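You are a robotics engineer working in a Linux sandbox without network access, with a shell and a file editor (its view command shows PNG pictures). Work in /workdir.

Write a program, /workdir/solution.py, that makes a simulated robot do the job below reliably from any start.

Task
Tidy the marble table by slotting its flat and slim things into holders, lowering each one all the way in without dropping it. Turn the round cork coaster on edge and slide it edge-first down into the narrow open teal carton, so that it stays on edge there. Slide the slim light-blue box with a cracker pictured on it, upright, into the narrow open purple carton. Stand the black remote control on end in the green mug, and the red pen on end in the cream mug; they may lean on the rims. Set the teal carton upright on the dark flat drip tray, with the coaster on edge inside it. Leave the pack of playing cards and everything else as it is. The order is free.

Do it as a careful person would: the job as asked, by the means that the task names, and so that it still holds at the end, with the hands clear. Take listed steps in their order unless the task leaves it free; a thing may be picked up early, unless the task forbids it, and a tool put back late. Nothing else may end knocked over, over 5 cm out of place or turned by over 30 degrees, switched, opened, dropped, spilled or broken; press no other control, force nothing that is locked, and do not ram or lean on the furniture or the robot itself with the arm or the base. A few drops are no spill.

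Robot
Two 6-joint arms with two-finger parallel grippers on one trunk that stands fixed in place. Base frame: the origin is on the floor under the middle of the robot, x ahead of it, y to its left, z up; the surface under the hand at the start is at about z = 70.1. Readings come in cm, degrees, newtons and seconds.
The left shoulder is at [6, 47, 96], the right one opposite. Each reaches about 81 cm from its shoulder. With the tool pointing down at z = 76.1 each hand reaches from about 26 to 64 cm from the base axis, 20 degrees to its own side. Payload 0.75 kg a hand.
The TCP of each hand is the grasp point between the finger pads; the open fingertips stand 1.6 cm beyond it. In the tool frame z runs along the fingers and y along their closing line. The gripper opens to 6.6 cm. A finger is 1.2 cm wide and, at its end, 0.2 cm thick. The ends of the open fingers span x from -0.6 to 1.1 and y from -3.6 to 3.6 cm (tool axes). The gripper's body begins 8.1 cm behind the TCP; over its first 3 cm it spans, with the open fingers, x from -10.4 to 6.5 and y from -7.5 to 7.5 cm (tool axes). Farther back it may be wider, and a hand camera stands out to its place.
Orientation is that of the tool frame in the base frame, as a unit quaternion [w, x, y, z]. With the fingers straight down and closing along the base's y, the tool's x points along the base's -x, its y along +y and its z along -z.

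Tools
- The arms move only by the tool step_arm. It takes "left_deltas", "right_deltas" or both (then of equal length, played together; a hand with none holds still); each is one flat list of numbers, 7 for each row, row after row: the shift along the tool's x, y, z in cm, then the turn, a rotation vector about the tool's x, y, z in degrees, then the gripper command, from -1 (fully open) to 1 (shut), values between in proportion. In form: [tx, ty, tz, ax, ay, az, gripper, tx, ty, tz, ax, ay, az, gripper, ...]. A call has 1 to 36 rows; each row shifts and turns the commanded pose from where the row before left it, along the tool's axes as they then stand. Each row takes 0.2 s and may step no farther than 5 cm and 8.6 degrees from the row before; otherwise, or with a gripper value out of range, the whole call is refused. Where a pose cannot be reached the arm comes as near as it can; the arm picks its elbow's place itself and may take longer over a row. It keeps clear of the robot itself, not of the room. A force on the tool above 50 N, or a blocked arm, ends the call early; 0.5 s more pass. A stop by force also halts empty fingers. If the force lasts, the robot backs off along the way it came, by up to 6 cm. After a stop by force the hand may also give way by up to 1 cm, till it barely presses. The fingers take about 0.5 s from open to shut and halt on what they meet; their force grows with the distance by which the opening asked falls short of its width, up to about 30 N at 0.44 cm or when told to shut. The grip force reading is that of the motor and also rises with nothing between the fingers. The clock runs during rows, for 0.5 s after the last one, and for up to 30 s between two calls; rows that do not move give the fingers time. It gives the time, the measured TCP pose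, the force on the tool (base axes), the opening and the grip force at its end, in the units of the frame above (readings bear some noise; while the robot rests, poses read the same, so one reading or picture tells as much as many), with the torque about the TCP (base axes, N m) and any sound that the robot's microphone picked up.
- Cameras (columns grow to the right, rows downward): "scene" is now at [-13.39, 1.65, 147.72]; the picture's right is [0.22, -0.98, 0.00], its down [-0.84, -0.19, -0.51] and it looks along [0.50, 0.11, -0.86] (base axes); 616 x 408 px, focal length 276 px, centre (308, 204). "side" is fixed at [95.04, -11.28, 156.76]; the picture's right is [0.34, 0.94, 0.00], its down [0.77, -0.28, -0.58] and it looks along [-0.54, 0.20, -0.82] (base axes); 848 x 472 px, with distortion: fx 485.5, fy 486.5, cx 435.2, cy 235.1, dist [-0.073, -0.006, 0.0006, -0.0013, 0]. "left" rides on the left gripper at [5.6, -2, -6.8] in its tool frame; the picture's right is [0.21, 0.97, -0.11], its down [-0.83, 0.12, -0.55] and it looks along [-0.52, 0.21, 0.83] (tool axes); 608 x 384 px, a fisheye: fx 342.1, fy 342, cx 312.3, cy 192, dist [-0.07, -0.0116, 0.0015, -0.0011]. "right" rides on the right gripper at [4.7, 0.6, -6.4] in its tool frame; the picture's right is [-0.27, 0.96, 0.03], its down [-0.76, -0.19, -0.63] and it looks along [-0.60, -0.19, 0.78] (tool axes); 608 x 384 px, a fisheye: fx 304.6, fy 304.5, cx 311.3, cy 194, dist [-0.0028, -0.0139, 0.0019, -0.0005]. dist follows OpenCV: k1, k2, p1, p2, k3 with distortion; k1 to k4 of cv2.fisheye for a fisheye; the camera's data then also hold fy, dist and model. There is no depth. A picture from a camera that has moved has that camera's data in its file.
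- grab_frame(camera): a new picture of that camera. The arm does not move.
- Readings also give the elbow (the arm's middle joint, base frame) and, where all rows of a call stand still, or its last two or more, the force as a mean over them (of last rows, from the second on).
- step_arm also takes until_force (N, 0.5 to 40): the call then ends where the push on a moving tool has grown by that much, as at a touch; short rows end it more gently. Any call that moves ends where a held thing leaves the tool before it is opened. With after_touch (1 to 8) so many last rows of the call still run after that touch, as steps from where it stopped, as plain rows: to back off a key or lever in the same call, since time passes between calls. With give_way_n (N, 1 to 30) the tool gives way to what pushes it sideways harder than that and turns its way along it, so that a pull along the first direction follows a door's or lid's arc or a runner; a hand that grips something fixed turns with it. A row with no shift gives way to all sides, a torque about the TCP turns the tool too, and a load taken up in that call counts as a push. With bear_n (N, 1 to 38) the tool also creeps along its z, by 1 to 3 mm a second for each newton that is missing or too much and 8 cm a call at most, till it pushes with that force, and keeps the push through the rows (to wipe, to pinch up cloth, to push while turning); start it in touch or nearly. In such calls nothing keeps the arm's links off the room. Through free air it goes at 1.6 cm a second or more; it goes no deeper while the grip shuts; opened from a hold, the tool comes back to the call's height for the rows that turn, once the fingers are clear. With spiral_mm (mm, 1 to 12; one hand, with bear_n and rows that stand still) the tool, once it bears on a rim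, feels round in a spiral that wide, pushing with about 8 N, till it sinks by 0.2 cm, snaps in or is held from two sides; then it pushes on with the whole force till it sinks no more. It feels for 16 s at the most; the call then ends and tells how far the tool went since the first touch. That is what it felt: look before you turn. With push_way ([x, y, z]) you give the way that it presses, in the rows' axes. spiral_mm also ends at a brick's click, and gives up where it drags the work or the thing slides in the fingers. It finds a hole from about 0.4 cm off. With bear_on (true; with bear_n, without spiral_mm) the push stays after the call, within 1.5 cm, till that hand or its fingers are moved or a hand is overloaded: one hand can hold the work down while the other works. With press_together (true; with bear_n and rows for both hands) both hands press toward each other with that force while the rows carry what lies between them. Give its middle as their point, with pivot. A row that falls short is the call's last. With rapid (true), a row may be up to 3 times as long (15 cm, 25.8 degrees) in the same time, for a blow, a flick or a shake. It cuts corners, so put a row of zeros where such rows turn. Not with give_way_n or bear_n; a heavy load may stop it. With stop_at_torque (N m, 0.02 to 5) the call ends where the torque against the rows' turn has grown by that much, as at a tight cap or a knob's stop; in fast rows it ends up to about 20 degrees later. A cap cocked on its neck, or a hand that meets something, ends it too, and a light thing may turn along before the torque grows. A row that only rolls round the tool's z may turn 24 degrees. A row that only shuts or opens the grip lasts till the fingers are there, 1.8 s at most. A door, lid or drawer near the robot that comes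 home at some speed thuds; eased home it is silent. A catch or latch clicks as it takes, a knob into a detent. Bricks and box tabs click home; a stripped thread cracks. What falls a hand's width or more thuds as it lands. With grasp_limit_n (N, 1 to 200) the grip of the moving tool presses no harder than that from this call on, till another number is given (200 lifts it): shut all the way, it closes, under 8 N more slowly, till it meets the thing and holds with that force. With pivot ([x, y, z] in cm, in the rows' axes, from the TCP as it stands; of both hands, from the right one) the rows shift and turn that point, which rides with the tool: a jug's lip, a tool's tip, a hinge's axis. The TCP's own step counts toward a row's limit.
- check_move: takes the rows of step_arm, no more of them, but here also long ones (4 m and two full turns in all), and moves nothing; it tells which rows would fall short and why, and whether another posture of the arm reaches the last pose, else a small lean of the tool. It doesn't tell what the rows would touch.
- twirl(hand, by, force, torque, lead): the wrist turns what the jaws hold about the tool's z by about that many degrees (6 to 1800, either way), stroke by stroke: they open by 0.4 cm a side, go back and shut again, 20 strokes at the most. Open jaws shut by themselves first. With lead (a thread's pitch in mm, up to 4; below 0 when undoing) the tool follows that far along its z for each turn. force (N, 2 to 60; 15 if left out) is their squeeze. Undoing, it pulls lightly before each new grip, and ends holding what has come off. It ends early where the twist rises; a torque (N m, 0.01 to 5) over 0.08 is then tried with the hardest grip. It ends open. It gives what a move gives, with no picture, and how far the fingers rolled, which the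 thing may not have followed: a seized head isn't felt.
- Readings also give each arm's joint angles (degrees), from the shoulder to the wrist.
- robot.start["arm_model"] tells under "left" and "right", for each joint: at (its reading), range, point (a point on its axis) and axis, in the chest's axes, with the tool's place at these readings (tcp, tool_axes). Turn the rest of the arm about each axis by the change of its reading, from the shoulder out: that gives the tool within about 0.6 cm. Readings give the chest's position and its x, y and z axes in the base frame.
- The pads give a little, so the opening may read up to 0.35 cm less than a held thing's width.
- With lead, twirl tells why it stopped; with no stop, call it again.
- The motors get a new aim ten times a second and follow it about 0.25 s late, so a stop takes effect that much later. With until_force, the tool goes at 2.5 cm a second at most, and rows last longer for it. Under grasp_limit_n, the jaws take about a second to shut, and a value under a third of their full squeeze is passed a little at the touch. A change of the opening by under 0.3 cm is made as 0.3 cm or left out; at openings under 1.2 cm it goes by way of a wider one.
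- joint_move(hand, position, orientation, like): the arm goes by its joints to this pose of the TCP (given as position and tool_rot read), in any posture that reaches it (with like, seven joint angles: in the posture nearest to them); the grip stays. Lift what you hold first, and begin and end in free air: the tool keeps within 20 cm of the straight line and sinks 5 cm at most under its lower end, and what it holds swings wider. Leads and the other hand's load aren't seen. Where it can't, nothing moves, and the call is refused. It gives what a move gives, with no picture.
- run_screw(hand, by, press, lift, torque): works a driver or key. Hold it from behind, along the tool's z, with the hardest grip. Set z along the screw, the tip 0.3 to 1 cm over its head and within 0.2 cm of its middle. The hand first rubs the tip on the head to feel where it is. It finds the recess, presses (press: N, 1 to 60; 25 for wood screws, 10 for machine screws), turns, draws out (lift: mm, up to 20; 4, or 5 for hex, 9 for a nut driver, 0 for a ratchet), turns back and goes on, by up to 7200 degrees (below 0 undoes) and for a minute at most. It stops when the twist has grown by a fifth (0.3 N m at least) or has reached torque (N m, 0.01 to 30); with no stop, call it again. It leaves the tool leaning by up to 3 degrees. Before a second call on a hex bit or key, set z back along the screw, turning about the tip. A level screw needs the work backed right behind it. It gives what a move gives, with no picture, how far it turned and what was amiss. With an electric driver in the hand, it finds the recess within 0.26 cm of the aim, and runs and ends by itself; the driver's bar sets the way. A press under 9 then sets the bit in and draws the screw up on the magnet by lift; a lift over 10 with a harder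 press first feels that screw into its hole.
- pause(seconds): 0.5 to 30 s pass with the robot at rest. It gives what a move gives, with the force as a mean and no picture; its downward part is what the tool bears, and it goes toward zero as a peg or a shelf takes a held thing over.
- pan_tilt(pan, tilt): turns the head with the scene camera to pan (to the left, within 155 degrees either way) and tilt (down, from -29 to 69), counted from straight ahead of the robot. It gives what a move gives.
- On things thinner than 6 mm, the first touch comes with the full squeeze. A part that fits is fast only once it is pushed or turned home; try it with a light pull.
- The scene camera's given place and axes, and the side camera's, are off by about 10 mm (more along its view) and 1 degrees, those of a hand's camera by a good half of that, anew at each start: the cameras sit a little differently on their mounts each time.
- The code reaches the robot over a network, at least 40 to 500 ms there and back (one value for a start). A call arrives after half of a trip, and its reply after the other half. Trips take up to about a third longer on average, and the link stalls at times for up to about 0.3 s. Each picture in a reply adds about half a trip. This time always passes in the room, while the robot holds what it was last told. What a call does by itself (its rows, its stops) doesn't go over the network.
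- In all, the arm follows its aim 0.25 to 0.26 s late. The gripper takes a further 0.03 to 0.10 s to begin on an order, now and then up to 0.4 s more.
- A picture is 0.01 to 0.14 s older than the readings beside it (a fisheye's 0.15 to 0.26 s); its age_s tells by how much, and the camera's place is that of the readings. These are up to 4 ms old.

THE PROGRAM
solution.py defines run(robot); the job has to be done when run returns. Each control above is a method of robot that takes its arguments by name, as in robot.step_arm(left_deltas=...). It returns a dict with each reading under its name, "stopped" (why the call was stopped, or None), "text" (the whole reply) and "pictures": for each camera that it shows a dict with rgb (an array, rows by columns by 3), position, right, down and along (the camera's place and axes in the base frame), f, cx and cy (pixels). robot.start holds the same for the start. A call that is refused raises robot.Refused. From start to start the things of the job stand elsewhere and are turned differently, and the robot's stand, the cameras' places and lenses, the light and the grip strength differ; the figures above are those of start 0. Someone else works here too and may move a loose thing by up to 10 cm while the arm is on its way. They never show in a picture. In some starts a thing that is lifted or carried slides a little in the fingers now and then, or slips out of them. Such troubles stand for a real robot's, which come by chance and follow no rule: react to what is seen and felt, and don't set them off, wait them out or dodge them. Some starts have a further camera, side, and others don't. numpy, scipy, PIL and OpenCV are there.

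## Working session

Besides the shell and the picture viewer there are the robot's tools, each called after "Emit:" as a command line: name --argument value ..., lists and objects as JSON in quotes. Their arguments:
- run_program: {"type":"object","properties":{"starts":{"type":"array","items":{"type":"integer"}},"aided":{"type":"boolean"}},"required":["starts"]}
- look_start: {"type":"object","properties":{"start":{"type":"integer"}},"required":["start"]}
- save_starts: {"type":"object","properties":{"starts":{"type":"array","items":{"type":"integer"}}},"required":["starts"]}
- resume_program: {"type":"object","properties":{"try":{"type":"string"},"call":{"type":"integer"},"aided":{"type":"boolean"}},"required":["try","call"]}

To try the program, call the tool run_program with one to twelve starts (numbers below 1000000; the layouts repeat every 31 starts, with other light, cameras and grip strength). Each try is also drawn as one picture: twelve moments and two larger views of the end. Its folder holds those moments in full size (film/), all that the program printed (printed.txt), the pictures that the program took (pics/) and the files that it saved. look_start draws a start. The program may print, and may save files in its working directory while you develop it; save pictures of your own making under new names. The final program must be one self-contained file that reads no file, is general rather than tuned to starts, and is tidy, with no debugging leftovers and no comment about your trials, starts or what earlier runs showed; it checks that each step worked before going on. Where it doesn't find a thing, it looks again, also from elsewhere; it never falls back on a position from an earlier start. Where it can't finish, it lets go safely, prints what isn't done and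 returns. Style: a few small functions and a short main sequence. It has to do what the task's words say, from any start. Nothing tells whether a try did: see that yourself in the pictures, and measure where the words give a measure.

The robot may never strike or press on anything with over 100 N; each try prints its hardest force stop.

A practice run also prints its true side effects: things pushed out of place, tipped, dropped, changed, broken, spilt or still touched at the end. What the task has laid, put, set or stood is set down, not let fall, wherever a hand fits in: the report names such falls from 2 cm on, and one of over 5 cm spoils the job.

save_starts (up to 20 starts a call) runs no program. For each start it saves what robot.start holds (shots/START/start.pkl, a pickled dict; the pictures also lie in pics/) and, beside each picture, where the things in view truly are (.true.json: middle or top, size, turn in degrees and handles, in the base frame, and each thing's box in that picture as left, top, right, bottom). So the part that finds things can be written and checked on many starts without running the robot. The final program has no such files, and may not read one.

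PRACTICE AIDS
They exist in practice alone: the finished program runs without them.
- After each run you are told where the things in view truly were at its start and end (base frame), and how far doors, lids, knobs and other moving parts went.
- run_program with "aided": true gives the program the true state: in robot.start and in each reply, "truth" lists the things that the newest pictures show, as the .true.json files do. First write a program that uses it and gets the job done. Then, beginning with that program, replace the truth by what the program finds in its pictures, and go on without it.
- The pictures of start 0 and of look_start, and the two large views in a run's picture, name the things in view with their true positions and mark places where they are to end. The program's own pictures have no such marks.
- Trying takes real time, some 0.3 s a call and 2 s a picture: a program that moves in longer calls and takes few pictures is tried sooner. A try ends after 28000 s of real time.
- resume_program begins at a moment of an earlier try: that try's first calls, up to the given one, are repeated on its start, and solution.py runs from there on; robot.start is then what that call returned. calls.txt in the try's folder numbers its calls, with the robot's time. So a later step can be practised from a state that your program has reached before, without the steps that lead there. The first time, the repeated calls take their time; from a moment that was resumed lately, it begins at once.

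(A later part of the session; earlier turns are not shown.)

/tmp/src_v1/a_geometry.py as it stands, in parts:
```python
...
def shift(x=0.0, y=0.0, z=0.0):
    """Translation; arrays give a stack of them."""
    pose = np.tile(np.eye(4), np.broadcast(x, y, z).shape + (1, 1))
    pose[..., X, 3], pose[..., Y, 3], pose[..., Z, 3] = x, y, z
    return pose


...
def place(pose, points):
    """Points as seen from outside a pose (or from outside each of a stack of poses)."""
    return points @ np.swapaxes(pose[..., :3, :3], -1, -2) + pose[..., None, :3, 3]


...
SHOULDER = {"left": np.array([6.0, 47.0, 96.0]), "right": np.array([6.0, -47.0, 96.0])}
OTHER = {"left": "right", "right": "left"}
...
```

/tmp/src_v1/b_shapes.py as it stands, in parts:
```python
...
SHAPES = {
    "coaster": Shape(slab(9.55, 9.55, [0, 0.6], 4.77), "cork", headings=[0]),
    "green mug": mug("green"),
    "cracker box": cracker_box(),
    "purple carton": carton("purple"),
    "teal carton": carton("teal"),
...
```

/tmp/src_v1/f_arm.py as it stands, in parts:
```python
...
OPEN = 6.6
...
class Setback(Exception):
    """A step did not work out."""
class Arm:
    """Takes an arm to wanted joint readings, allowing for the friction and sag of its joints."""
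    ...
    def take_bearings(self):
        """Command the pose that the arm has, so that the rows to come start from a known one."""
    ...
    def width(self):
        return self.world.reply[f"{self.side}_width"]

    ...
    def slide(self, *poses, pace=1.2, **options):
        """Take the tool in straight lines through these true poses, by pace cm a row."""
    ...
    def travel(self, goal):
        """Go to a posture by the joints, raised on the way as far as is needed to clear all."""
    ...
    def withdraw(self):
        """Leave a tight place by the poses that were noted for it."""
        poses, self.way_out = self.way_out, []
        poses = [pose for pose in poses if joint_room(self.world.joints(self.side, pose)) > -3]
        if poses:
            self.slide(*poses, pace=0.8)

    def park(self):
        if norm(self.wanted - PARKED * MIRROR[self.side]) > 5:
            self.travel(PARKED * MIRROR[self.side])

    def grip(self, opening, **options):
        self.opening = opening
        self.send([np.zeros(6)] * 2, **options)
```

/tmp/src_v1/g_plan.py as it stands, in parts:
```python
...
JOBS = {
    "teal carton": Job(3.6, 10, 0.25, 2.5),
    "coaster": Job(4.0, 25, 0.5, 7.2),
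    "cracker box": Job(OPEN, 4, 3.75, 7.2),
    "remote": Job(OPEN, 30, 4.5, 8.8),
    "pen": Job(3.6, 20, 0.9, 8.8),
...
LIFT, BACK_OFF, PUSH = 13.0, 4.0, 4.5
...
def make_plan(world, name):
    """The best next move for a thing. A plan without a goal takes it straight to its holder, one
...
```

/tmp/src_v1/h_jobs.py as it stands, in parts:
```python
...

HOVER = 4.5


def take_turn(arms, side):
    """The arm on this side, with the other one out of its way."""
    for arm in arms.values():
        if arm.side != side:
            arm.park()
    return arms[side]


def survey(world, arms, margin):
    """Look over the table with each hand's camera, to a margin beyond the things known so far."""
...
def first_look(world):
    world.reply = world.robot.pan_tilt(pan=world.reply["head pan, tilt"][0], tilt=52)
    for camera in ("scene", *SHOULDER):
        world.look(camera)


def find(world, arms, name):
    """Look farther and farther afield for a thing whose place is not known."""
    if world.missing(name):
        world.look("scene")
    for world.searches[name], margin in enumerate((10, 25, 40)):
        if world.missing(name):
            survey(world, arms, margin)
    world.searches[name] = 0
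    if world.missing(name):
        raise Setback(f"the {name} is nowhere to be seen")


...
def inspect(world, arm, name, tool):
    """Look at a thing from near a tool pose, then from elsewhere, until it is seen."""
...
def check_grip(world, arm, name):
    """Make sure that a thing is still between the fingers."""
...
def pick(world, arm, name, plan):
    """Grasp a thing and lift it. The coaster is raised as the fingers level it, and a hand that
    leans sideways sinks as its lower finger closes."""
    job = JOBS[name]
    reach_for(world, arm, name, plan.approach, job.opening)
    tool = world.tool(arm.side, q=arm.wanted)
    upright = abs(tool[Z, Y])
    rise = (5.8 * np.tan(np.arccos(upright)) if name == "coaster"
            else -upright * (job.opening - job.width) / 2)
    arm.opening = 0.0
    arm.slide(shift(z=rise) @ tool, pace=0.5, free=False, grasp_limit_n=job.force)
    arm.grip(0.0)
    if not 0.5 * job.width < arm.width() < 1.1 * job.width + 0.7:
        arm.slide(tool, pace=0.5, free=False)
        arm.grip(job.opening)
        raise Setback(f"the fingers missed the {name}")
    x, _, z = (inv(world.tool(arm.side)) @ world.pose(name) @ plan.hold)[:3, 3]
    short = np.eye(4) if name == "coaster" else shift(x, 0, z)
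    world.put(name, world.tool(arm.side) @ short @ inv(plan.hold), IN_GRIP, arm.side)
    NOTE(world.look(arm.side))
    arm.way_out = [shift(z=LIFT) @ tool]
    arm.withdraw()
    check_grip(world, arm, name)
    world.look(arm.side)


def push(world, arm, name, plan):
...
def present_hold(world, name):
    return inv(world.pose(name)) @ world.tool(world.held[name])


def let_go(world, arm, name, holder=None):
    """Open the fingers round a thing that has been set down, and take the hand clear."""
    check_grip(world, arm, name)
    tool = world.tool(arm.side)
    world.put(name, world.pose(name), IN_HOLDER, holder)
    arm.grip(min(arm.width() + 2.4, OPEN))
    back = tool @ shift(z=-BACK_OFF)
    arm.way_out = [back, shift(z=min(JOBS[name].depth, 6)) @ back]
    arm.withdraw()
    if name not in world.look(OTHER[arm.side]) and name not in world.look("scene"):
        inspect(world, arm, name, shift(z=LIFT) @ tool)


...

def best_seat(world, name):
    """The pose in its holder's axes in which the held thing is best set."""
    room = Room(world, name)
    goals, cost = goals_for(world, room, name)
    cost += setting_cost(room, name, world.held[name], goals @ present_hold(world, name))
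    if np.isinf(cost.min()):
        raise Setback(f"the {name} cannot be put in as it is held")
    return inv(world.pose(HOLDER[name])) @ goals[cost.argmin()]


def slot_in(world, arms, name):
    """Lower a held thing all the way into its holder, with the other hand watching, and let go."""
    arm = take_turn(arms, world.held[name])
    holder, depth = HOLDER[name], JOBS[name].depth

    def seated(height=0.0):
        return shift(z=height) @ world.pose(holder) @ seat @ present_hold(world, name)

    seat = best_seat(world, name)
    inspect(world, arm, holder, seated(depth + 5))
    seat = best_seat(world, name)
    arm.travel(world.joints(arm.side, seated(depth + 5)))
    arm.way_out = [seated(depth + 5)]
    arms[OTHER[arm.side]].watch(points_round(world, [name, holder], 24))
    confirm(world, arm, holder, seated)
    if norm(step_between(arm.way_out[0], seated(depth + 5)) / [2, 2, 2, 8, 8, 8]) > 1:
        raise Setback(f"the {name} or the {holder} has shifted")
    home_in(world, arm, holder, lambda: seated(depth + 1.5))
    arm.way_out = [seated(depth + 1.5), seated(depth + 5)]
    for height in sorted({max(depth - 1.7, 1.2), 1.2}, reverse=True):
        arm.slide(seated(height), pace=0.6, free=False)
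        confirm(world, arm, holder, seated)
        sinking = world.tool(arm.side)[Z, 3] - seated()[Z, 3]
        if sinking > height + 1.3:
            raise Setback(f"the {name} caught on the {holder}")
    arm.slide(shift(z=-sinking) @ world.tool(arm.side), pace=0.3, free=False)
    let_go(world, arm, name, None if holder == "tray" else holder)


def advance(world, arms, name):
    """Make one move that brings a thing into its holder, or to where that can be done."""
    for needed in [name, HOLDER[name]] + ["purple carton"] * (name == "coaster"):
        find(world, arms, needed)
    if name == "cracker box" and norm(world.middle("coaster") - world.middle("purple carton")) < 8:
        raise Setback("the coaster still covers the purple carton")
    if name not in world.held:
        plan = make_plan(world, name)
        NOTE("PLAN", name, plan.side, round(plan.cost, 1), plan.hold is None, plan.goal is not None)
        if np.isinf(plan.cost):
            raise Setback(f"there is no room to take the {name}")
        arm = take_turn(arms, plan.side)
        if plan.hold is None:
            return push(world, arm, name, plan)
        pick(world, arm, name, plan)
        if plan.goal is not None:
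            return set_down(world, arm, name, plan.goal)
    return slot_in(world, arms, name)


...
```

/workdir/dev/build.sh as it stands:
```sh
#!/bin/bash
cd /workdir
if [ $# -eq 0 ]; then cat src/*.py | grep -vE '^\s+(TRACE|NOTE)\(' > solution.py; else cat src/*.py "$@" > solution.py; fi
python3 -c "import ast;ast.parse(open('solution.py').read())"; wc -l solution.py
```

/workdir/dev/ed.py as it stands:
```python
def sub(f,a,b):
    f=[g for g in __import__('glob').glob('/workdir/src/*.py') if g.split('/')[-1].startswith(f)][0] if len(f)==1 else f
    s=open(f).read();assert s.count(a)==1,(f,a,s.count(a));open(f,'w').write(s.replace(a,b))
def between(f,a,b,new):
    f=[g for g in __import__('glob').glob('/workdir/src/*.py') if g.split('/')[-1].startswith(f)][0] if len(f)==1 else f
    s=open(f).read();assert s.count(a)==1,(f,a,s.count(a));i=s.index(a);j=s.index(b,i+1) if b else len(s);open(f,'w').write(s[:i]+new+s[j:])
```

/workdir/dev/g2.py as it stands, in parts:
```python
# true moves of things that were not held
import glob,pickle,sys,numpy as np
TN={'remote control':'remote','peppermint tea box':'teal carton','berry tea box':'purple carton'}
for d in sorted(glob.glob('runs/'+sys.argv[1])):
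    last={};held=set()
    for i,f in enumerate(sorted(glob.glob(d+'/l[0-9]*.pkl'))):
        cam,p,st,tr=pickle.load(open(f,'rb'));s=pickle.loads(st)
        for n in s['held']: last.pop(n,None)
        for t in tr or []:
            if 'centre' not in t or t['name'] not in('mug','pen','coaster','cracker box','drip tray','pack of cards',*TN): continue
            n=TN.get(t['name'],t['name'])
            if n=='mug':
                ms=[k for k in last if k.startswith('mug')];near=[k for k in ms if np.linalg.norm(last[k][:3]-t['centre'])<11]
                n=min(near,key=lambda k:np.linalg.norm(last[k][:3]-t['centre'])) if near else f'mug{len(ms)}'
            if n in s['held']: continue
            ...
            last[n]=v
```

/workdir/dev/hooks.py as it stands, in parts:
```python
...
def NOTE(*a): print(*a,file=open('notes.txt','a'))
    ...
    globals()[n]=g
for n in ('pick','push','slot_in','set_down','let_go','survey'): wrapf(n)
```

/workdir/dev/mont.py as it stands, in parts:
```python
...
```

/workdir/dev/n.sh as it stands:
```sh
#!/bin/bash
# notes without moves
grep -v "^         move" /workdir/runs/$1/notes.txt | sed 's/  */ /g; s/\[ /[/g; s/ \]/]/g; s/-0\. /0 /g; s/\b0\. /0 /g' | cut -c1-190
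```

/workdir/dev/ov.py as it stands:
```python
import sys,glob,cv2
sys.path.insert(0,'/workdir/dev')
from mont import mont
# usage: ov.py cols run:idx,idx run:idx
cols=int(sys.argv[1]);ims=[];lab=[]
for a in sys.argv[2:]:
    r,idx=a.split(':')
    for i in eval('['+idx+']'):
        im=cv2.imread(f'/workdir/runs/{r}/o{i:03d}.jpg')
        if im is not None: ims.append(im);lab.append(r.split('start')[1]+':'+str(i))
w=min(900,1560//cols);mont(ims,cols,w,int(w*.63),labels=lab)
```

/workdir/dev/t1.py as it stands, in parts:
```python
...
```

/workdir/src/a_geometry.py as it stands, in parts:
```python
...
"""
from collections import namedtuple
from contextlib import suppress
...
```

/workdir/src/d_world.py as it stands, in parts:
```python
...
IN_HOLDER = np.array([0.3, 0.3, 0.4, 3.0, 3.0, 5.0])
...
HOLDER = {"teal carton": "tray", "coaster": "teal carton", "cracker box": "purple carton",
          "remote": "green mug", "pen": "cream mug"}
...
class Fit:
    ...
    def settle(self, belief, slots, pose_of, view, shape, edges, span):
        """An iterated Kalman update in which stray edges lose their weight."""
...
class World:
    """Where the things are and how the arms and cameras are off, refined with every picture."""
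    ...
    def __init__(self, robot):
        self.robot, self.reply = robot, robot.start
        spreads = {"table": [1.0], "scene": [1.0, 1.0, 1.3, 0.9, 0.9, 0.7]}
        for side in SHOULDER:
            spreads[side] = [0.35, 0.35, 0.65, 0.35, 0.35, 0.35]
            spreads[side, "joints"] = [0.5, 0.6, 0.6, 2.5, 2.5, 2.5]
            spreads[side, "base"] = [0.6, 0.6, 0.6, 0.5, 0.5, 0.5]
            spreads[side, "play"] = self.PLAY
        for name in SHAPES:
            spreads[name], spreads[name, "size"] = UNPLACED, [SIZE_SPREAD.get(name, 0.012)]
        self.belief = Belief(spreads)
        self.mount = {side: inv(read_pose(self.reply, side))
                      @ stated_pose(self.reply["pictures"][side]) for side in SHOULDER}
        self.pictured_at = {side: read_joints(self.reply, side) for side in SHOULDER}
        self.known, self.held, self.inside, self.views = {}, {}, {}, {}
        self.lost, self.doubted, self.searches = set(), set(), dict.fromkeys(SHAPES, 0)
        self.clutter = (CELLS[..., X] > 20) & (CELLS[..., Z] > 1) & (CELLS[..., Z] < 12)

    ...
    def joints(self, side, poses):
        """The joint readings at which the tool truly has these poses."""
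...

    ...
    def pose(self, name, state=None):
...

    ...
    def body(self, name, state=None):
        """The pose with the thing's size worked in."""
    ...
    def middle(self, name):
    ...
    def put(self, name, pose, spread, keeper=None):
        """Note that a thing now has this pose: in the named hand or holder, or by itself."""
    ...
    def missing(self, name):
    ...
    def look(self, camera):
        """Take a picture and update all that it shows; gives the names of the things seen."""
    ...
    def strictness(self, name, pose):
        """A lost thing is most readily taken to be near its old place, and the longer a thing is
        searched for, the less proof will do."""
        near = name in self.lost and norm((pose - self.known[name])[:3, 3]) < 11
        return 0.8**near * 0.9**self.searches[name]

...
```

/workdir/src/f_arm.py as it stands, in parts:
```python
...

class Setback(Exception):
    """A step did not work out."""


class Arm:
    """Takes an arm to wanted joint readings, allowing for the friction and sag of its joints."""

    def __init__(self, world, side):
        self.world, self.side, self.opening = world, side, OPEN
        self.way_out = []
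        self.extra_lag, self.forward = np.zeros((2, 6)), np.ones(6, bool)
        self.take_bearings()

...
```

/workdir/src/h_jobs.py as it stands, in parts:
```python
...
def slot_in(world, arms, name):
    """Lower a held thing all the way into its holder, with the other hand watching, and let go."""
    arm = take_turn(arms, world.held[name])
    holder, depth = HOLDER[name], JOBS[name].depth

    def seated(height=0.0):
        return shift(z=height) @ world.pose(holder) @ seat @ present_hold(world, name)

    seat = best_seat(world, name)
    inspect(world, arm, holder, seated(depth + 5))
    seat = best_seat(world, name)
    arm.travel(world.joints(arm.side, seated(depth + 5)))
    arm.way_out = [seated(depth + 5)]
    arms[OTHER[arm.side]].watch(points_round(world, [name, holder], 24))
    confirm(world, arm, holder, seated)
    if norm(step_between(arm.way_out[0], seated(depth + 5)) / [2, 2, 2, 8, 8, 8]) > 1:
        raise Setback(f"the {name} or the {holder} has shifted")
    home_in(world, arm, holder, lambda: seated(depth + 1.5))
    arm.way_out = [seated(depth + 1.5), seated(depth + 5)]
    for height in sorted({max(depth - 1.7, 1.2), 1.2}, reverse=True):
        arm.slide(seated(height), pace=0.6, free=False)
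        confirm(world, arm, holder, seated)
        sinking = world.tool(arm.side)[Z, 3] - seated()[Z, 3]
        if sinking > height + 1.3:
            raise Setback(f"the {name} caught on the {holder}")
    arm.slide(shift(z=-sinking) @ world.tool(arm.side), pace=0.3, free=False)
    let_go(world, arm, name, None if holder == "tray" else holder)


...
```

```bash
cd /workdir && export OMP_NUM_THREADS=1; python3 - <<'E'
exec(open('dev/ed.py').read())
sub('f','''class Setback(Exception):
    """A step did not work out."""
''','''class Setback(Exception):
    """A step did not work out."""


class BadHold(Setback):
    """A setback that calls for putting the thing down and taking it anew."""


class DeadEnd(Setback):
    """A setback that trying again at once would not mend."""
''')
sub('f','''        self.way_out = []
        self.extra''','''        self.way_out, self.taken_from = [], None
        self.extra''')
sub('d','''        self.lost, self.doubted, self.searches = set(), set(), dict.fromkeys(SHAPES, 0)
''','''        self.lost, self.doubted, self.vain_searches = set(), set(), Counter()
''')
sub('d','0.9**self.searches[name]','0.9**self.vain_searches[name]')
sub('a','from collections import namedtuple','from collections import Counter, namedtuple')
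sub('h','''    for world.searches[name], margin in enumerate((10, 25, 40)):
        if world.missing(name):
            survey(world, arms, margin)
    world.searches[name] = 0
    if world.missing(name):
        raise Setback(f"the {name} is nowhere to be seen")
''','''    for margin in (10, 25, 40):
        if world.missing(name):
            survey(world, arms, margin)
            world.vain_searches[name] += 1
    world.vain_searches.clear()
    if world.missing(name):
        raise DeadEnd(f"the {name} is nowhere to be seen")
''')
sub('h','''    short = np.eye(4) if name == "coaster" else shift(x, 0, z)
''','''    short = np.eye(4) if name == "coaster" else shift(x, 0, z)
    arm.taken_from = world.pose(name), shift(z=rise) @ tool
''')
between('h','def let_go(','def best_seat(','''def let_go(world, arm, name, pose, holder=None):
    """Open the fingers round a thing that has been set down in this pose, take the hand clear
    and see that the thing stays."""
    check_grip(world, arm, name)
    tool = world.tool(arm.side)
    world.put(name, pose, IN_HOLDER, holder)
    back = tool @ shift(z=-BACK_OFF)
    arm.way_out = [back, shift(z=min(JOBS[name].depth, 6)) @ back]
    arm.grip(min(arm.width() + 2.4, OPEN))
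    arm.withdraw()
    if name not in world.look(OTHER[arm.side]) and name not in world.look("scene"):
        inspect(world, arm, name, shift(z=LIFT) @ tool)


def set_down(world, arm, name, pose, tool):
    """Leave a held thing in a pose outside the holders, by taking the tool to its pose."""
    arm.travel(world.joints(arm.side, shift(z=LIFT) @ tool))
    arm.way_out = [shift(z=LIFT) @ tool]
    arm.slide(shift(z=3) @ tool)
    with suppress(Setback):
        arm.slide(tool, pace=0.4, free=False)
    let_go(world, arm, name, pose)


def put_back(world, arms):
    """Return whatever is held to where it was taken from."""
    for name, side in 3 * list(world.held.items()):
        if name in world.held:
            with suppress(Setback):
                set_down(world, take_turn(arms, side), name, *arms[side].taken_from)


''')
sub('h','raise Setback(f"the {name} cannot be put in as it is held")','raise BadHold(f"the {name} cannot be put in as it is held")')
sub('h','raise Setback(f"the {name} caught on the {holder}")','raise BadHold(f"the {name} caught on the {holder}")')
sub('h','let_go(world, arm, name, None if holder == "tray" else holder)','let_go(world, arm, name, world.pose(name), None if holder == "tray" else holder)')
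s=open('src/h_jobs.py').read();i=s.index('def advance(')
s=s[:i]+'''def is_covered(world, holder):
    """Whether the coaster may still be lying on top of this holder."""
    if holder != "purple carton":
        return False
    return "coaster" not in world.known or norm(world.middle("coaster") - world.middle(holder)) < 8


def advance(world, arms, name):
    """Make one move that brings a thing into its holder, or to where that can be done."""
    for needed in [name, HOLDER[name]] + ["purple carton"] * (name == "coaster"):
        find(world, arms, needed)
    if is_covered(world, HOLDER[name]):
        raise DeadEnd(f"the coaster still covers the {HOLDER[name]}")
    if name not in world.held:
        plan = make_plan(world, name)
        NOTE("PLAN", name, plan.side, round(plan.cost, 1), plan.hold is None, plan.goal is not None)
        if np.isinf(plan.cost):
            raise DeadEnd(f"there is no room to take the {name}")
        arm = take_turn(arms, plan.side)
        if plan.hold is None:
            return push(world, arm, name, plan)
        pick(world, arm, name, plan)
        if plan.goal is not None:
            return set_down(world, arm, name, plan.goal, plan.goal @ present_hold(world, name))
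    return slot_in(world, arms, name)


def is_done(world, name):
    """Whether a thing was last seen within the tray's rim, or deep in its holder."""
    if world.missing(name) or HOLDER[name] not in world.known or name in world.held:
        return False
    corners = place(inv(world.pose(HOLDER[name])) @ world.body(name), SHAPES[name].corners)
    if HOLDER[name] == "tray":
        return (np.abs(corners[:, :2]) < [11.8, 7.8]).all()
    return name in world.inside and corners[:, Z].min() < 5.5


def back_away(world, arms):
    """Take the hands out of tight places, and see what they still hold."""
    for arm in arms.values():
        with suppress(Setback):
            arm.withdraw()
    for name, side in list(world.held.items()):
        with suppress(Setback):
            check_grip(world, arms[side], name)


def stow(world, arms, name):
    """Bring a thing into its holder, beginning afresh after each setback; the hands end empty."""
    for _ in range(ATTEMPTS):
        if is_done(world, name):
            break
        try:
            advance(world, arms, name)
        except Setback as setback:
            print(f"Setback: {setback}.")
            back_away(world, arms)
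            if isinstance(setback, BadHold):
                put_back(world, arms)
            if isinstance(setback, DeadEnd):
                break
    put_back(world, arms)


def finish(world, arms):
    """Take the hands clear and tell what is left undone."""
    for arm in arms.values():
        with suppress(Setback):
            arm.park()
    world.look("scene")
    for name in JOBS:
        if not is_done(world, name):
            print(f"Not done: putting the {name} in its place, the {HOLDER[name]}.")


def run(robot):
    world = World(robot)
    arms = {side: Arm(world, side) for side in SHOULDER}
    first_look(world)
    with suppress(Setback):
        survey(world, arms, 15)
    for _ in range(ROUNDS):
        for name in JOBS:
            stow(world, arms, name)
    finish(world, arms)
'''
open('src/h_jobs.py','w').write(s)
sub('h','HOVER = 4.5\n','HOVER = 4.5\nROUNDS, ATTEMPTS = 2, 7\n')
E
cat dev/ed.py; grep -n "def let_go" -A3 src/h_jobs.py; grep -n "def best_seat" -B4 -A3 src/h_jobs.py
```

```text
def sub(f,a,b):
    f=[g for g in __import__('glob').glob('/workdir/src/*.py') if g.split('/')[-1].startswith(f)][0] if len(f)==1 else f
    s=open(f).read();assert s.count(a)==1,(f,a,s.count(a));open(f,'w').write(s.replace(a,b))
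def between(f,a,b,new):
    f=[g for g in __import__('glob').glob('/workdir/src/*.py') if g.split('/')[-1].startswith(f)][0] if len(f)==1 else f
    s=open(f).read();assert s.count(a)==1,(f,a,s.count(a));i=s.index(a);j=s.index(b,i+1) if b else len(s);open(f,'w').write(s[:i]+new+s[j:])
176:def let_go(world, arm, name, pose, holder=None):
177-    """Open the fingers round a thing that has been set down in this pose, take the hand clear
178-    and see that the thing stays."""
179-    check_grip(world, arm, name)
204-            with suppress(Setback):
205-                set_down(world, take_turn(arms, side), name, *arms[side].taken_from)
206-
207-
208:def best_seat(world, name):
209-    """The pose in its holder's axes in which the held thing is best set."""
210-    room = Room(world, name)
211-    goals, cost = goals_for(world, room, name)
```

```bash
cd /workdir && export OMP_NUM_THREADS=1; python3 - <<'E'
exec(open('dev/ed.py').read())
sub('h','''    for needed in [name, HOLDER[name]]''','''    if set(world.held) - {name}:
        raise DeadEnd("a hand is not free")
    for needed in [name, HOLDER[name]]''')
sub('h','''    arm.way_out = [seated(depth + 5)]
    arms[''','''    arm.way_out = [seated(depth + 5)]
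    check_grip(world, arm, name)
    arms[''')
sub('dev/hooks.py',"('pick','push','slot_in','set_down','let_go','survey')","('pick','push','slot_in','set_down','let_go','survey')")
E
cat > dev/f_bad.py <<'E'
_hi=home_in;DONE=set()
def home_in(world,arm,name,target):
    _hi(world,arm,name,target)
    for n in world.held:
        if n not in DONE: DONE.add(n);raise BadHold('injected for '+n)
E
cat > dev/f_drop.py <<'E'
_wd=Arm.withdraw;DROPPED=set()
def withdraw(a):
    w=a.world
    for n in w.held:
        if n not in DROPPED and w.held[n]==a.side:
            DROPPED.add(n);h=np.random.default_rng().uniform(1,4);NOTE('DROP',n,round(h,1));print('inject drop',n,round(h,1))
            a.slide(shift(z=h)@w.tool(a.side));a.grip(min(a.width()+(3 if n=='coaster' else 1),OPEN))
            a.slide(w.tool(a.side)@shift(z=-3.5),pace=2);a.grip(0.0);a.take_bearings();raise Setback('injected drop')
    _wd(a)
Arm.withdraw=withdraw
E
dev/build.sh dev/hooks.py dev/f_bad.py
```

```text
1796 solution.py
```

Emit:
run_program --starts '[101,102,103]' --aided true

```text
start 101: the program ran to its end; ended at 1619 s after 711 calls; force stops 0; side effects: none; picture: runs/019_start101/film.png
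truly, at the start (base frame, cm): remote control middle [22.7, -15.4, 72.1], turned -179.0 degrees; mug top [39.9, -26.9, 71.9], turned 157.0 degrees; pen middle [28.0, 5.0, 71.7], turned -143.0 degrees; mug top [55.6, -10.0, 71.9], turned 138.0 degrees; coaster middle [33.6, 24.8, 78.9], turned -84.0 degrees; tea carton top [39.8, 6.4, 71.5], turned 82.0 degrees; cracker box middle [22.8, 37.5, 77.4], turned 177.0 degrees; tea carton top [33.6, 24.8, 71.5], turned 6.0 degrees; peppermint tea box middle [39.8, 6.4, 74.9], turned 82.0 degrees; drip tray middle [60.3, 21.0, 72.0], turned 27.0 degrees; pack of cards middle [35.5, -8.2, 81.6], turned -84.0 degrees; mug middle [38.7, -7.9, 76.0], turned 6.0 degrees; embossed glass middle [55.6, 36.2, 76.5], turned 56.0 degrees; berry tea box middle [33.6, 24.8, 74.9], turned 6.0 degrees; embossed glass middle [49.7, 45.8, 76.5], turned -12.0 degrees; embossed glass middle [67.0, 40.2, 76.5], turned 109.0 degrees
truly, at the end (base frame, cm): remote control middle [40.5, -27.4, 80.7], turned -40.0 degrees; mug top [39.9, -26.9, 71.9], turned 157.0 degrees; pen middle [56.5, -10.2, 77.7], turned 180.0 degrees; coaster middle [31.7, 27.2, 76.3], turned 144.0 degrees; tea carton top [57.9, 21.9, 71.8], turned 25.0 degrees; cracker box middle [33.8, 24.9, 77.7], turned -84.0 degrees; tea carton top [33.5, 25.2, 71.5], turned 6.0 degrees; peppermint tea box middle [57.9, 21.9, 75.2], turned 25.0 degrees; drip tray middle [60.3, 21.0, 72.0], turned 27.0 degrees; embossed glass middle [44.8, 63.1, 76.5], turned -72.0 degrees
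truly, parts that move: tea box flap turns from 0 (shut) to 160 (open) degrees: 80 at the start, 80 to 80 on the way, 80 at the end
Setback: injected for teal carton.
Setback: injected for coaster.
Setback: the coaster is not where it was.
Setback: the coaster is not where it was.
Setback: the coaster is not where it was.
Setback: the coaster is not where it was.
Setback: the coaster is not where it was.
Setback: there is no room to take the coaster.
Setback: injected for cracker box.
Setback: injected for remote.
Setback: injected for pen.
Setback: the coaster is nowhere to be seen.
Not done: putting the coaster in its place, the teal carton.

start 102: the program ran to its end; ended at 920 s after 459 calls; force stops 0; side effects: none; picture: runs/019_start102/film.png
truly, at the start (base frame, cm): remote control middle [31.7, -11.7, 70.4], turned -170.0 degrees; mug top [38.4, -29.5, 70.2], turned 91.0 degrees; pen middle [28.3, 15.6, 70.0], turned -78.0 degrees; mug top [56.9, -15.1, 70.2], turned 118.0 degrees; coaster middle [41.6, 23.8, 77.2], turned -90.0 degrees; cracker box middle [38.8, 39.4, 75.7], turned -135.0 degrees; tea carton top [41.6, 23.8, 69.8], turned 0.0 degrees; peppermint tea box middle [47.0, 9.4, 73.2], turned -85.0 degrees; drip tray middle [60.7, 10.3, 70.3], turned -87.0 degrees; pack of cards middle [40.3, -9.2, 79.9], turned -90.0 degrees; berry tea box middle [41.6, 23.8, 73.2], turned 0.0 degrees; mug middle [43.6, -9.2, 74.3], turned 0.0 degrees; mug middle [38.3, -27.7, 74.3], turned 91.0 degrees; mug middle [56.1, -13.5, 74.3], turned 118.0 degrees; embossed glass middle [62.6, 30.1, 74.9], turned -2.0 degrees; embossed glass middle [52.4, 43.0, 74.9], turned -16.0 degrees
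truly, at the end (base frame, cm): remote control middle [38.7, -29.7, 79.0], turned 159.0 degrees; mug top [38.4, -29.5, 70.2], turned 91.0 degrees; pen middle [57.4, -14.3, 76.0], turned 66.0 degrees; mug top [56.9, -15.1, 70.2], turned 118.0 degrees; coaster middle [58.7, 12.3, 74.6], turned 169.0 degrees; tea carton top [60.4, 11.8, 70.1], turned -74.0 degrees; cracker box middle [41.3, 23.9, 75.9], turned 91.0 degrees; peppermint tea box middle [60.4, 11.8, 73.5], turned -74.0 degrees; drip tray middle [60.7, 10.3, 70.3], turned -87.0 degrees; embossed glass middle [48.7, 58.7, 74.9], turned -130.0 degrees
Setback: injected for teal carton.
Setback: injected for coaster.
Setback: injected for cracker box.
Setback: injected for remote.
Setback: injected for pen.

start 103: the program ran to its end; ended at 1204 s after 521 calls; force stops 0; side effects: none; picture: runs/019_start103/film.png
truly, at the start (base frame, cm): remote control middle [33.5, -10.2, 70.4], turned 14.0 degrees; mug top [48.9, -20.9, 70.2], turned 103.0 degrees; pen middle [30.3, 10.0, 70.0], turned 99.0 degrees; mug top [59.0, -7.2, 70.2], turned 91.0 degrees; coaster middle [43.0, 29.5, 77.4], turned -86.0 degrees; tea carton top [44.8, 8.8, 69.8], turned -167.0 degrees; cracker box middle [41.3, 57.7, 75.8], turned -166.0 degrees; tea carton top [43.0, 29.5, 69.8], turned 4.0 degrees; peppermint tea box middle [44.8, 8.8, 73.3], turned -167.0 degrees; drip tray middle [63.5, 19.0, 70.3], turned -83.0 degrees; pack of cards middle [43.7, -3.5, 80.0], turned -86.0 degrees; berry tea box middle [43.0, 29.5, 73.3], turned 4.0 degrees; mug middle [47.0, -3.3, 74.3], turned 4.0 degrees; embossed glass middle [61.5, 39.2, 74.9], turned -2.0 degrees; embossed glass middle [52.7,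 51.4, 74.9], turned 29.0 degrees; mug middle [48.5, -19.2, 74.3], turned 103.0 degrees
truly, at the end (base frame, cm): remote control middle [48.8, -20.7, 79.0], turned 74.0 degrees; mug top [48.9, -20.9, 70.2], turned 103.0 degrees; pen middle [59.7, -7.0, 76.1], turned -164.0 degrees; mug top [59.0, -7.2, 70.2], turned 91.0 degrees; coaster middle [42.1, 28.7, 74.1], turned -73.0 degrees; tea carton top [63.2, 19.0, 70.1], turned 108.0 degrees; cracker box middle [41.3, 57.7, 75.8], turned -166.0 degrees; peppermint tea box middle [63.2, 19.0, 73.6], turned 108.0 degrees; drip tray middle [63.5, 19.0, 70.3], turned -83.0 degrees; embossed glass middle [50.8, 63.1, 74.9], turned -122.0 degrees
truly, parts that move: tea box flap turns from 0 (shut) to 160 (open) degrees: 80 at the start, 80 to 80 on the way, 80 at the end
Setback: injected for teal carton.
Setback: the teal carton or the load has shifted.
Setback: injected for coaster.
Setback: the coaster is nowhere to be seen.
Setback: the coaster still covers the purple carton.
Setback: injected for remote.
Setback: injected for pen.
Setback: the coaster is not where it was.
Setback: the coaster is nowhere to be seen.
Setback: the coaster still covers the purple carton.
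Not done: putting the coaster in its place, the teal carton.
Not done: putting the cracker box in its place, the purple carton.
```

```bash
cd /workdir && export OMP_NUM_THREADS=1; for s in 101 102 103; do grep -A9 "set_down coaster" runs/019_start$s/notes.txt | cut -c1-150 | sed 's/  */ /g'; grep -A14 "> pick coaster" runs/019_start$s/notes.txt | grep -c . ; dev/n.sh 019_start$s | grep -m1 "coas\*"; done; dev/n.sh 019_start103 | sed -n '/pic 2[0-9] /,/pic 39/p' | grep -B5 -A1 -m1 "load has" | cut -c1-150
```

```text
> set_down coaster
 move l 35 to [-65. 38. 84. 50. 114. -47.] miss [ 0.09 -0.11 -0.1 ] w 0.46
 move l 9 to [-65. 50. 83. 47. 107. -57.] miss [-0.18 0.1 -0.01] w 0.46
 move l 8 to [-65. 55. 82. 46. 105. -59.] miss [-0.02 -0.19 -0.07] w 0.46
> let_go coaster
 move l 14 to [-68. 50. 75. 46. 115. -51.] miss [ 0.06 -0.08 0.19] w 2.88
 pic 52 r 337 
 pic 53 s 337 gree crac purp teal crea remo pen tray 
 move l 5 to [-65. 37. 80. 47. 115. -41.] miss [-0.16 0.16 -0.01] w 2.88
 pic 54 l 341 purp 
95
 pic 45 l 273 coas* purp T:[1.9 0 4.3] err [0.1 -0.1 0.] tilt 16 z78.1
> set_down coaster
 move l 38 to [-63. 37. 90. 68. 95. -41.] miss [-0.17 0.03 0.03] w 0.48
 move l 9 to [-63. 50. 88. 68. 90. -51.] miss [-0.06 -0.11 -0.09] w 0.48
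 move l 8 to [-63. 55. 86. 68. 89. -54.] miss [-0.06 -0.01 0.11] w 0.48
> let_go coaster
 move l 14 to [-67. 46. 86. 65. 96. -47.] miss [ 0.21 -0.16 0.3 ] w 2.89
 pic 52 r 321 
 pic 53 s 321 gree teal crea remo pen tray 
 move l 8 to [-66. 35. 85. 62. 91. -0.] miss [-0.16 0.01 -0.22] w 2.89
 pic 54 l 325 coas teal 
31
 pic 45 l 255 coas* purp T:[2.7 0 3.9] err [0.1 -0.1 0.] tilt 16 z76.3
> set_down coaster
 move l 53 to [-57. 32. 99. 69. 92. 143.] miss [-0.12 0.04 0.31] w 0.46
 move l 9 to [-57. 46. 97. 70. 88. 132.] miss [ 0.23 -0.52 0.43] w 0.46
 move l 8 to [-57. 51. 96. 70. 87. 129.] miss [-0.11 0.02 0.09] w 0.46
> let_go coaster
 move l 14 to [-62. 41. 96. 66. 93. 136.] miss [-0.21 0.02 -0.4 ] w 2.89
 pic 56 r 400 
 pic 57 s 400 gree teal crea remo pen tray 
 move l 6 to [-56. 29. 100. 68. 94. 153.] miss [ 0.03 -0.01 0.16] w 2.89
 pic 58 l 404 crac purp 
31
 pic 49 l 324 coas* purp T:[-1.9 -0.2 4.1] err [0.1 0 0.1] tilt 15 z76.5
 pic 28 l 200 coas gree purp teal tray 
 pic 29 l 204 coas crac purp teal tray 
confirm teal carton True [0 0 0 0.3 0.1 0.] [-0.9 -0.5 3.8 0.6 -0.3 0.5]
 pic 30 l 206 coas crac purp teal tray NEW teal carton [-0.2 6.7 0.3]
confirm teal carton True [0.2 1. -0.2 46.9 0.9 -170.4] [0.2 0.9 -0.3 46.8 0.6 -170.]
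! SETBACK pick the teal carton or the load has shifted
PLAN teal carton left 1.2 False False
```

```bash
cd /workdir && export OMP_NUM_THREADS=1; python3 dev/t1.py "teal carton" 019_start103:30 ; python3 dev/g2.py '019*' | head -20; python3 dev/ov.py 3 019_start103:29,30,58,59 019_start101:54,56 019_start102:54
```

```text
019_start103 30 left std s0.00 sh0.00 m0.00 su0
   try [-0.2  6.8 -0.1] s0.84 sh0.77 m0.55 su1
   try [13.7 -0.7 -0.1] s0.00 sh0.00 m0.00 su0
   -> True [-0.2  6.7  0.3]
019_start101 195 remote [4.2 0.5 0.  1.  0. ]
019_start103 30 teal carton [-0.4  6.6  0.  -3.   0. ]
```

View /workdir/out/a.png

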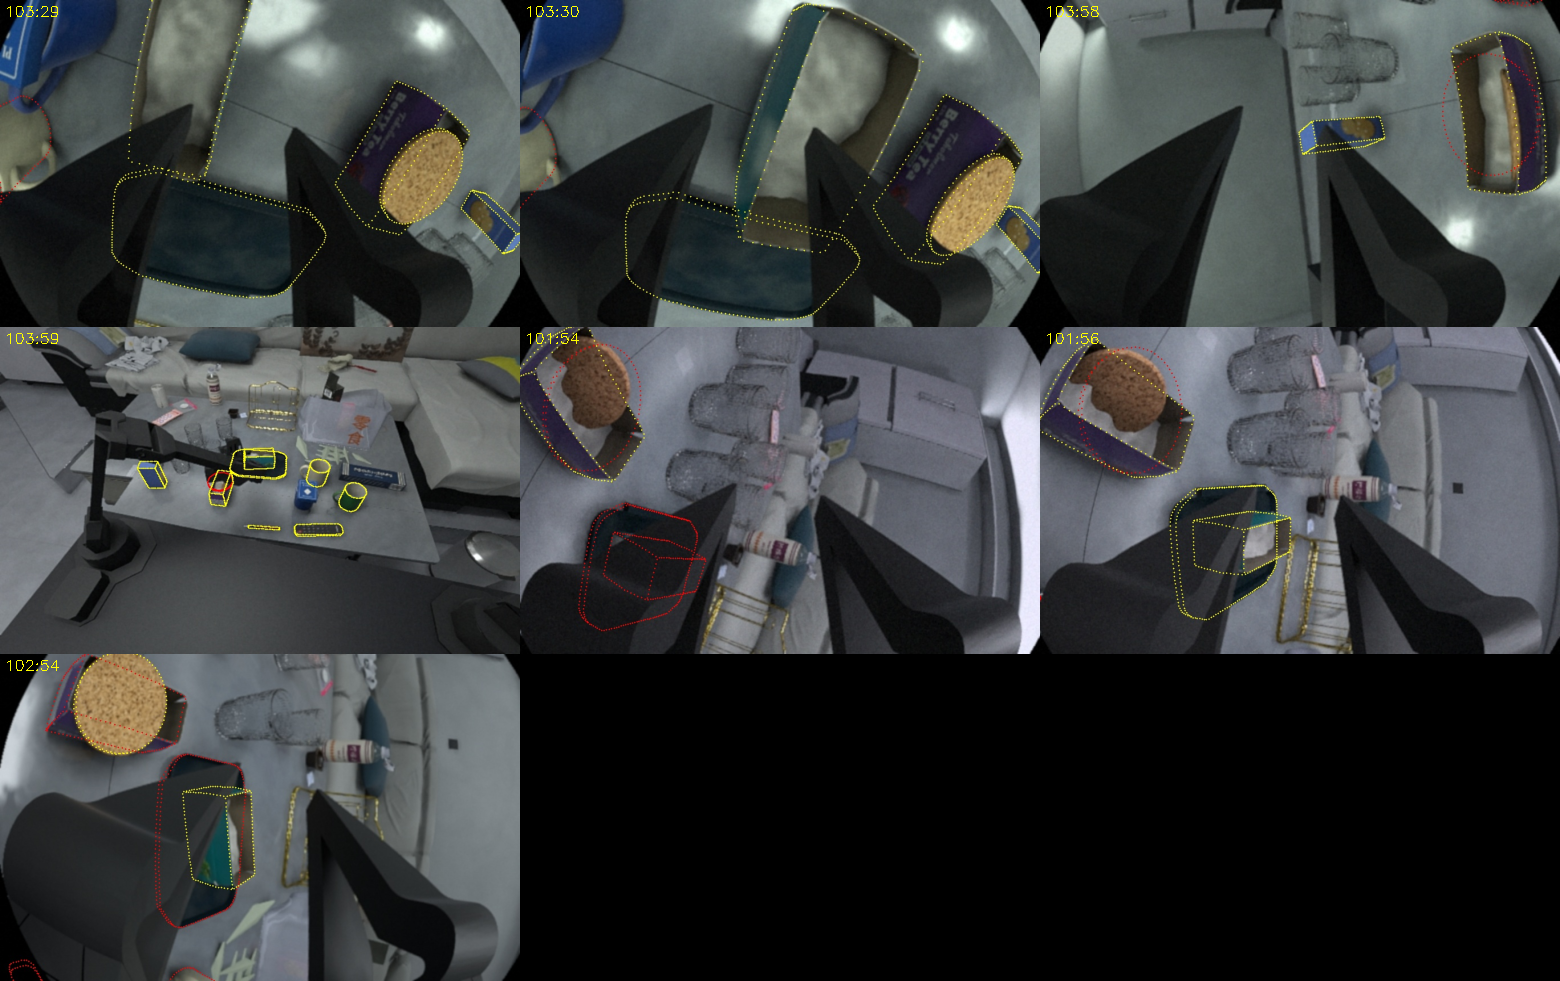

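```bash
cd /workdir && export OMP_NUM_THREADS=1; python3 - <<'E'
exec(open('dev/ed.py').read())
sub('h','arm.taken_from = world.pose(name), shift(z=rise) @ tool','arm.taken_from = world.pose(name), tool, rise')
between('h','def let_go(','def put_back(','''def let_go(world, arm, name, pose, holder=None, sink=0.0):
    """Open the fingers round a thing, sinking meanwhile, so that it comes to rest in this pose;
    then take the hand clear and see that the thing stays."""
    check_grip(world, arm, name)
    tool = shift(z=-sink) @ world.tool(arm.side, q=arm.wanted)
    world.put(name, pose, IN_HOLDER, holder)
    back = tool @ shift(z=-BACK_OFF)
    arm.way_out = [back, shift(z=min(JOBS[name].depth, 6)) @ back]
    arm.opening = JOBS[name].opening if sink else min(arm.width() + 2.4, OPEN)
    arm.slide(tool, pace=0.5, free=False)
    arm.withdraw()
    if name not in world.look(OTHER[arm.side]) and name not in world.look("scene"):
        inspect(world, arm, name, shift(z=LIFT) @ tool)


def set_down(world, arm, name, pose, tool, sink=0.0):
    """Leave a held thing in a pose outside the holders; tool is the pose of the opened hand."""
    arm.travel(world.joints(arm.side, shift(z=LIFT) @ tool))
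    arm.way_out = [shift(z=LIFT) @ tool]
    arm.slide(shift(z=sink + 2.5) @ tool)
    arm.settle()
    with suppress(Setback):
        arm.slide(shift(z=sink) @ tool, pace=0.4, free=False)
    let_go(world, arm, name, pose, sink=sink)


''')
E
dev/build.sh dev/hooks.py dev/f_drop.py
```

```text
1803 solution.py
```

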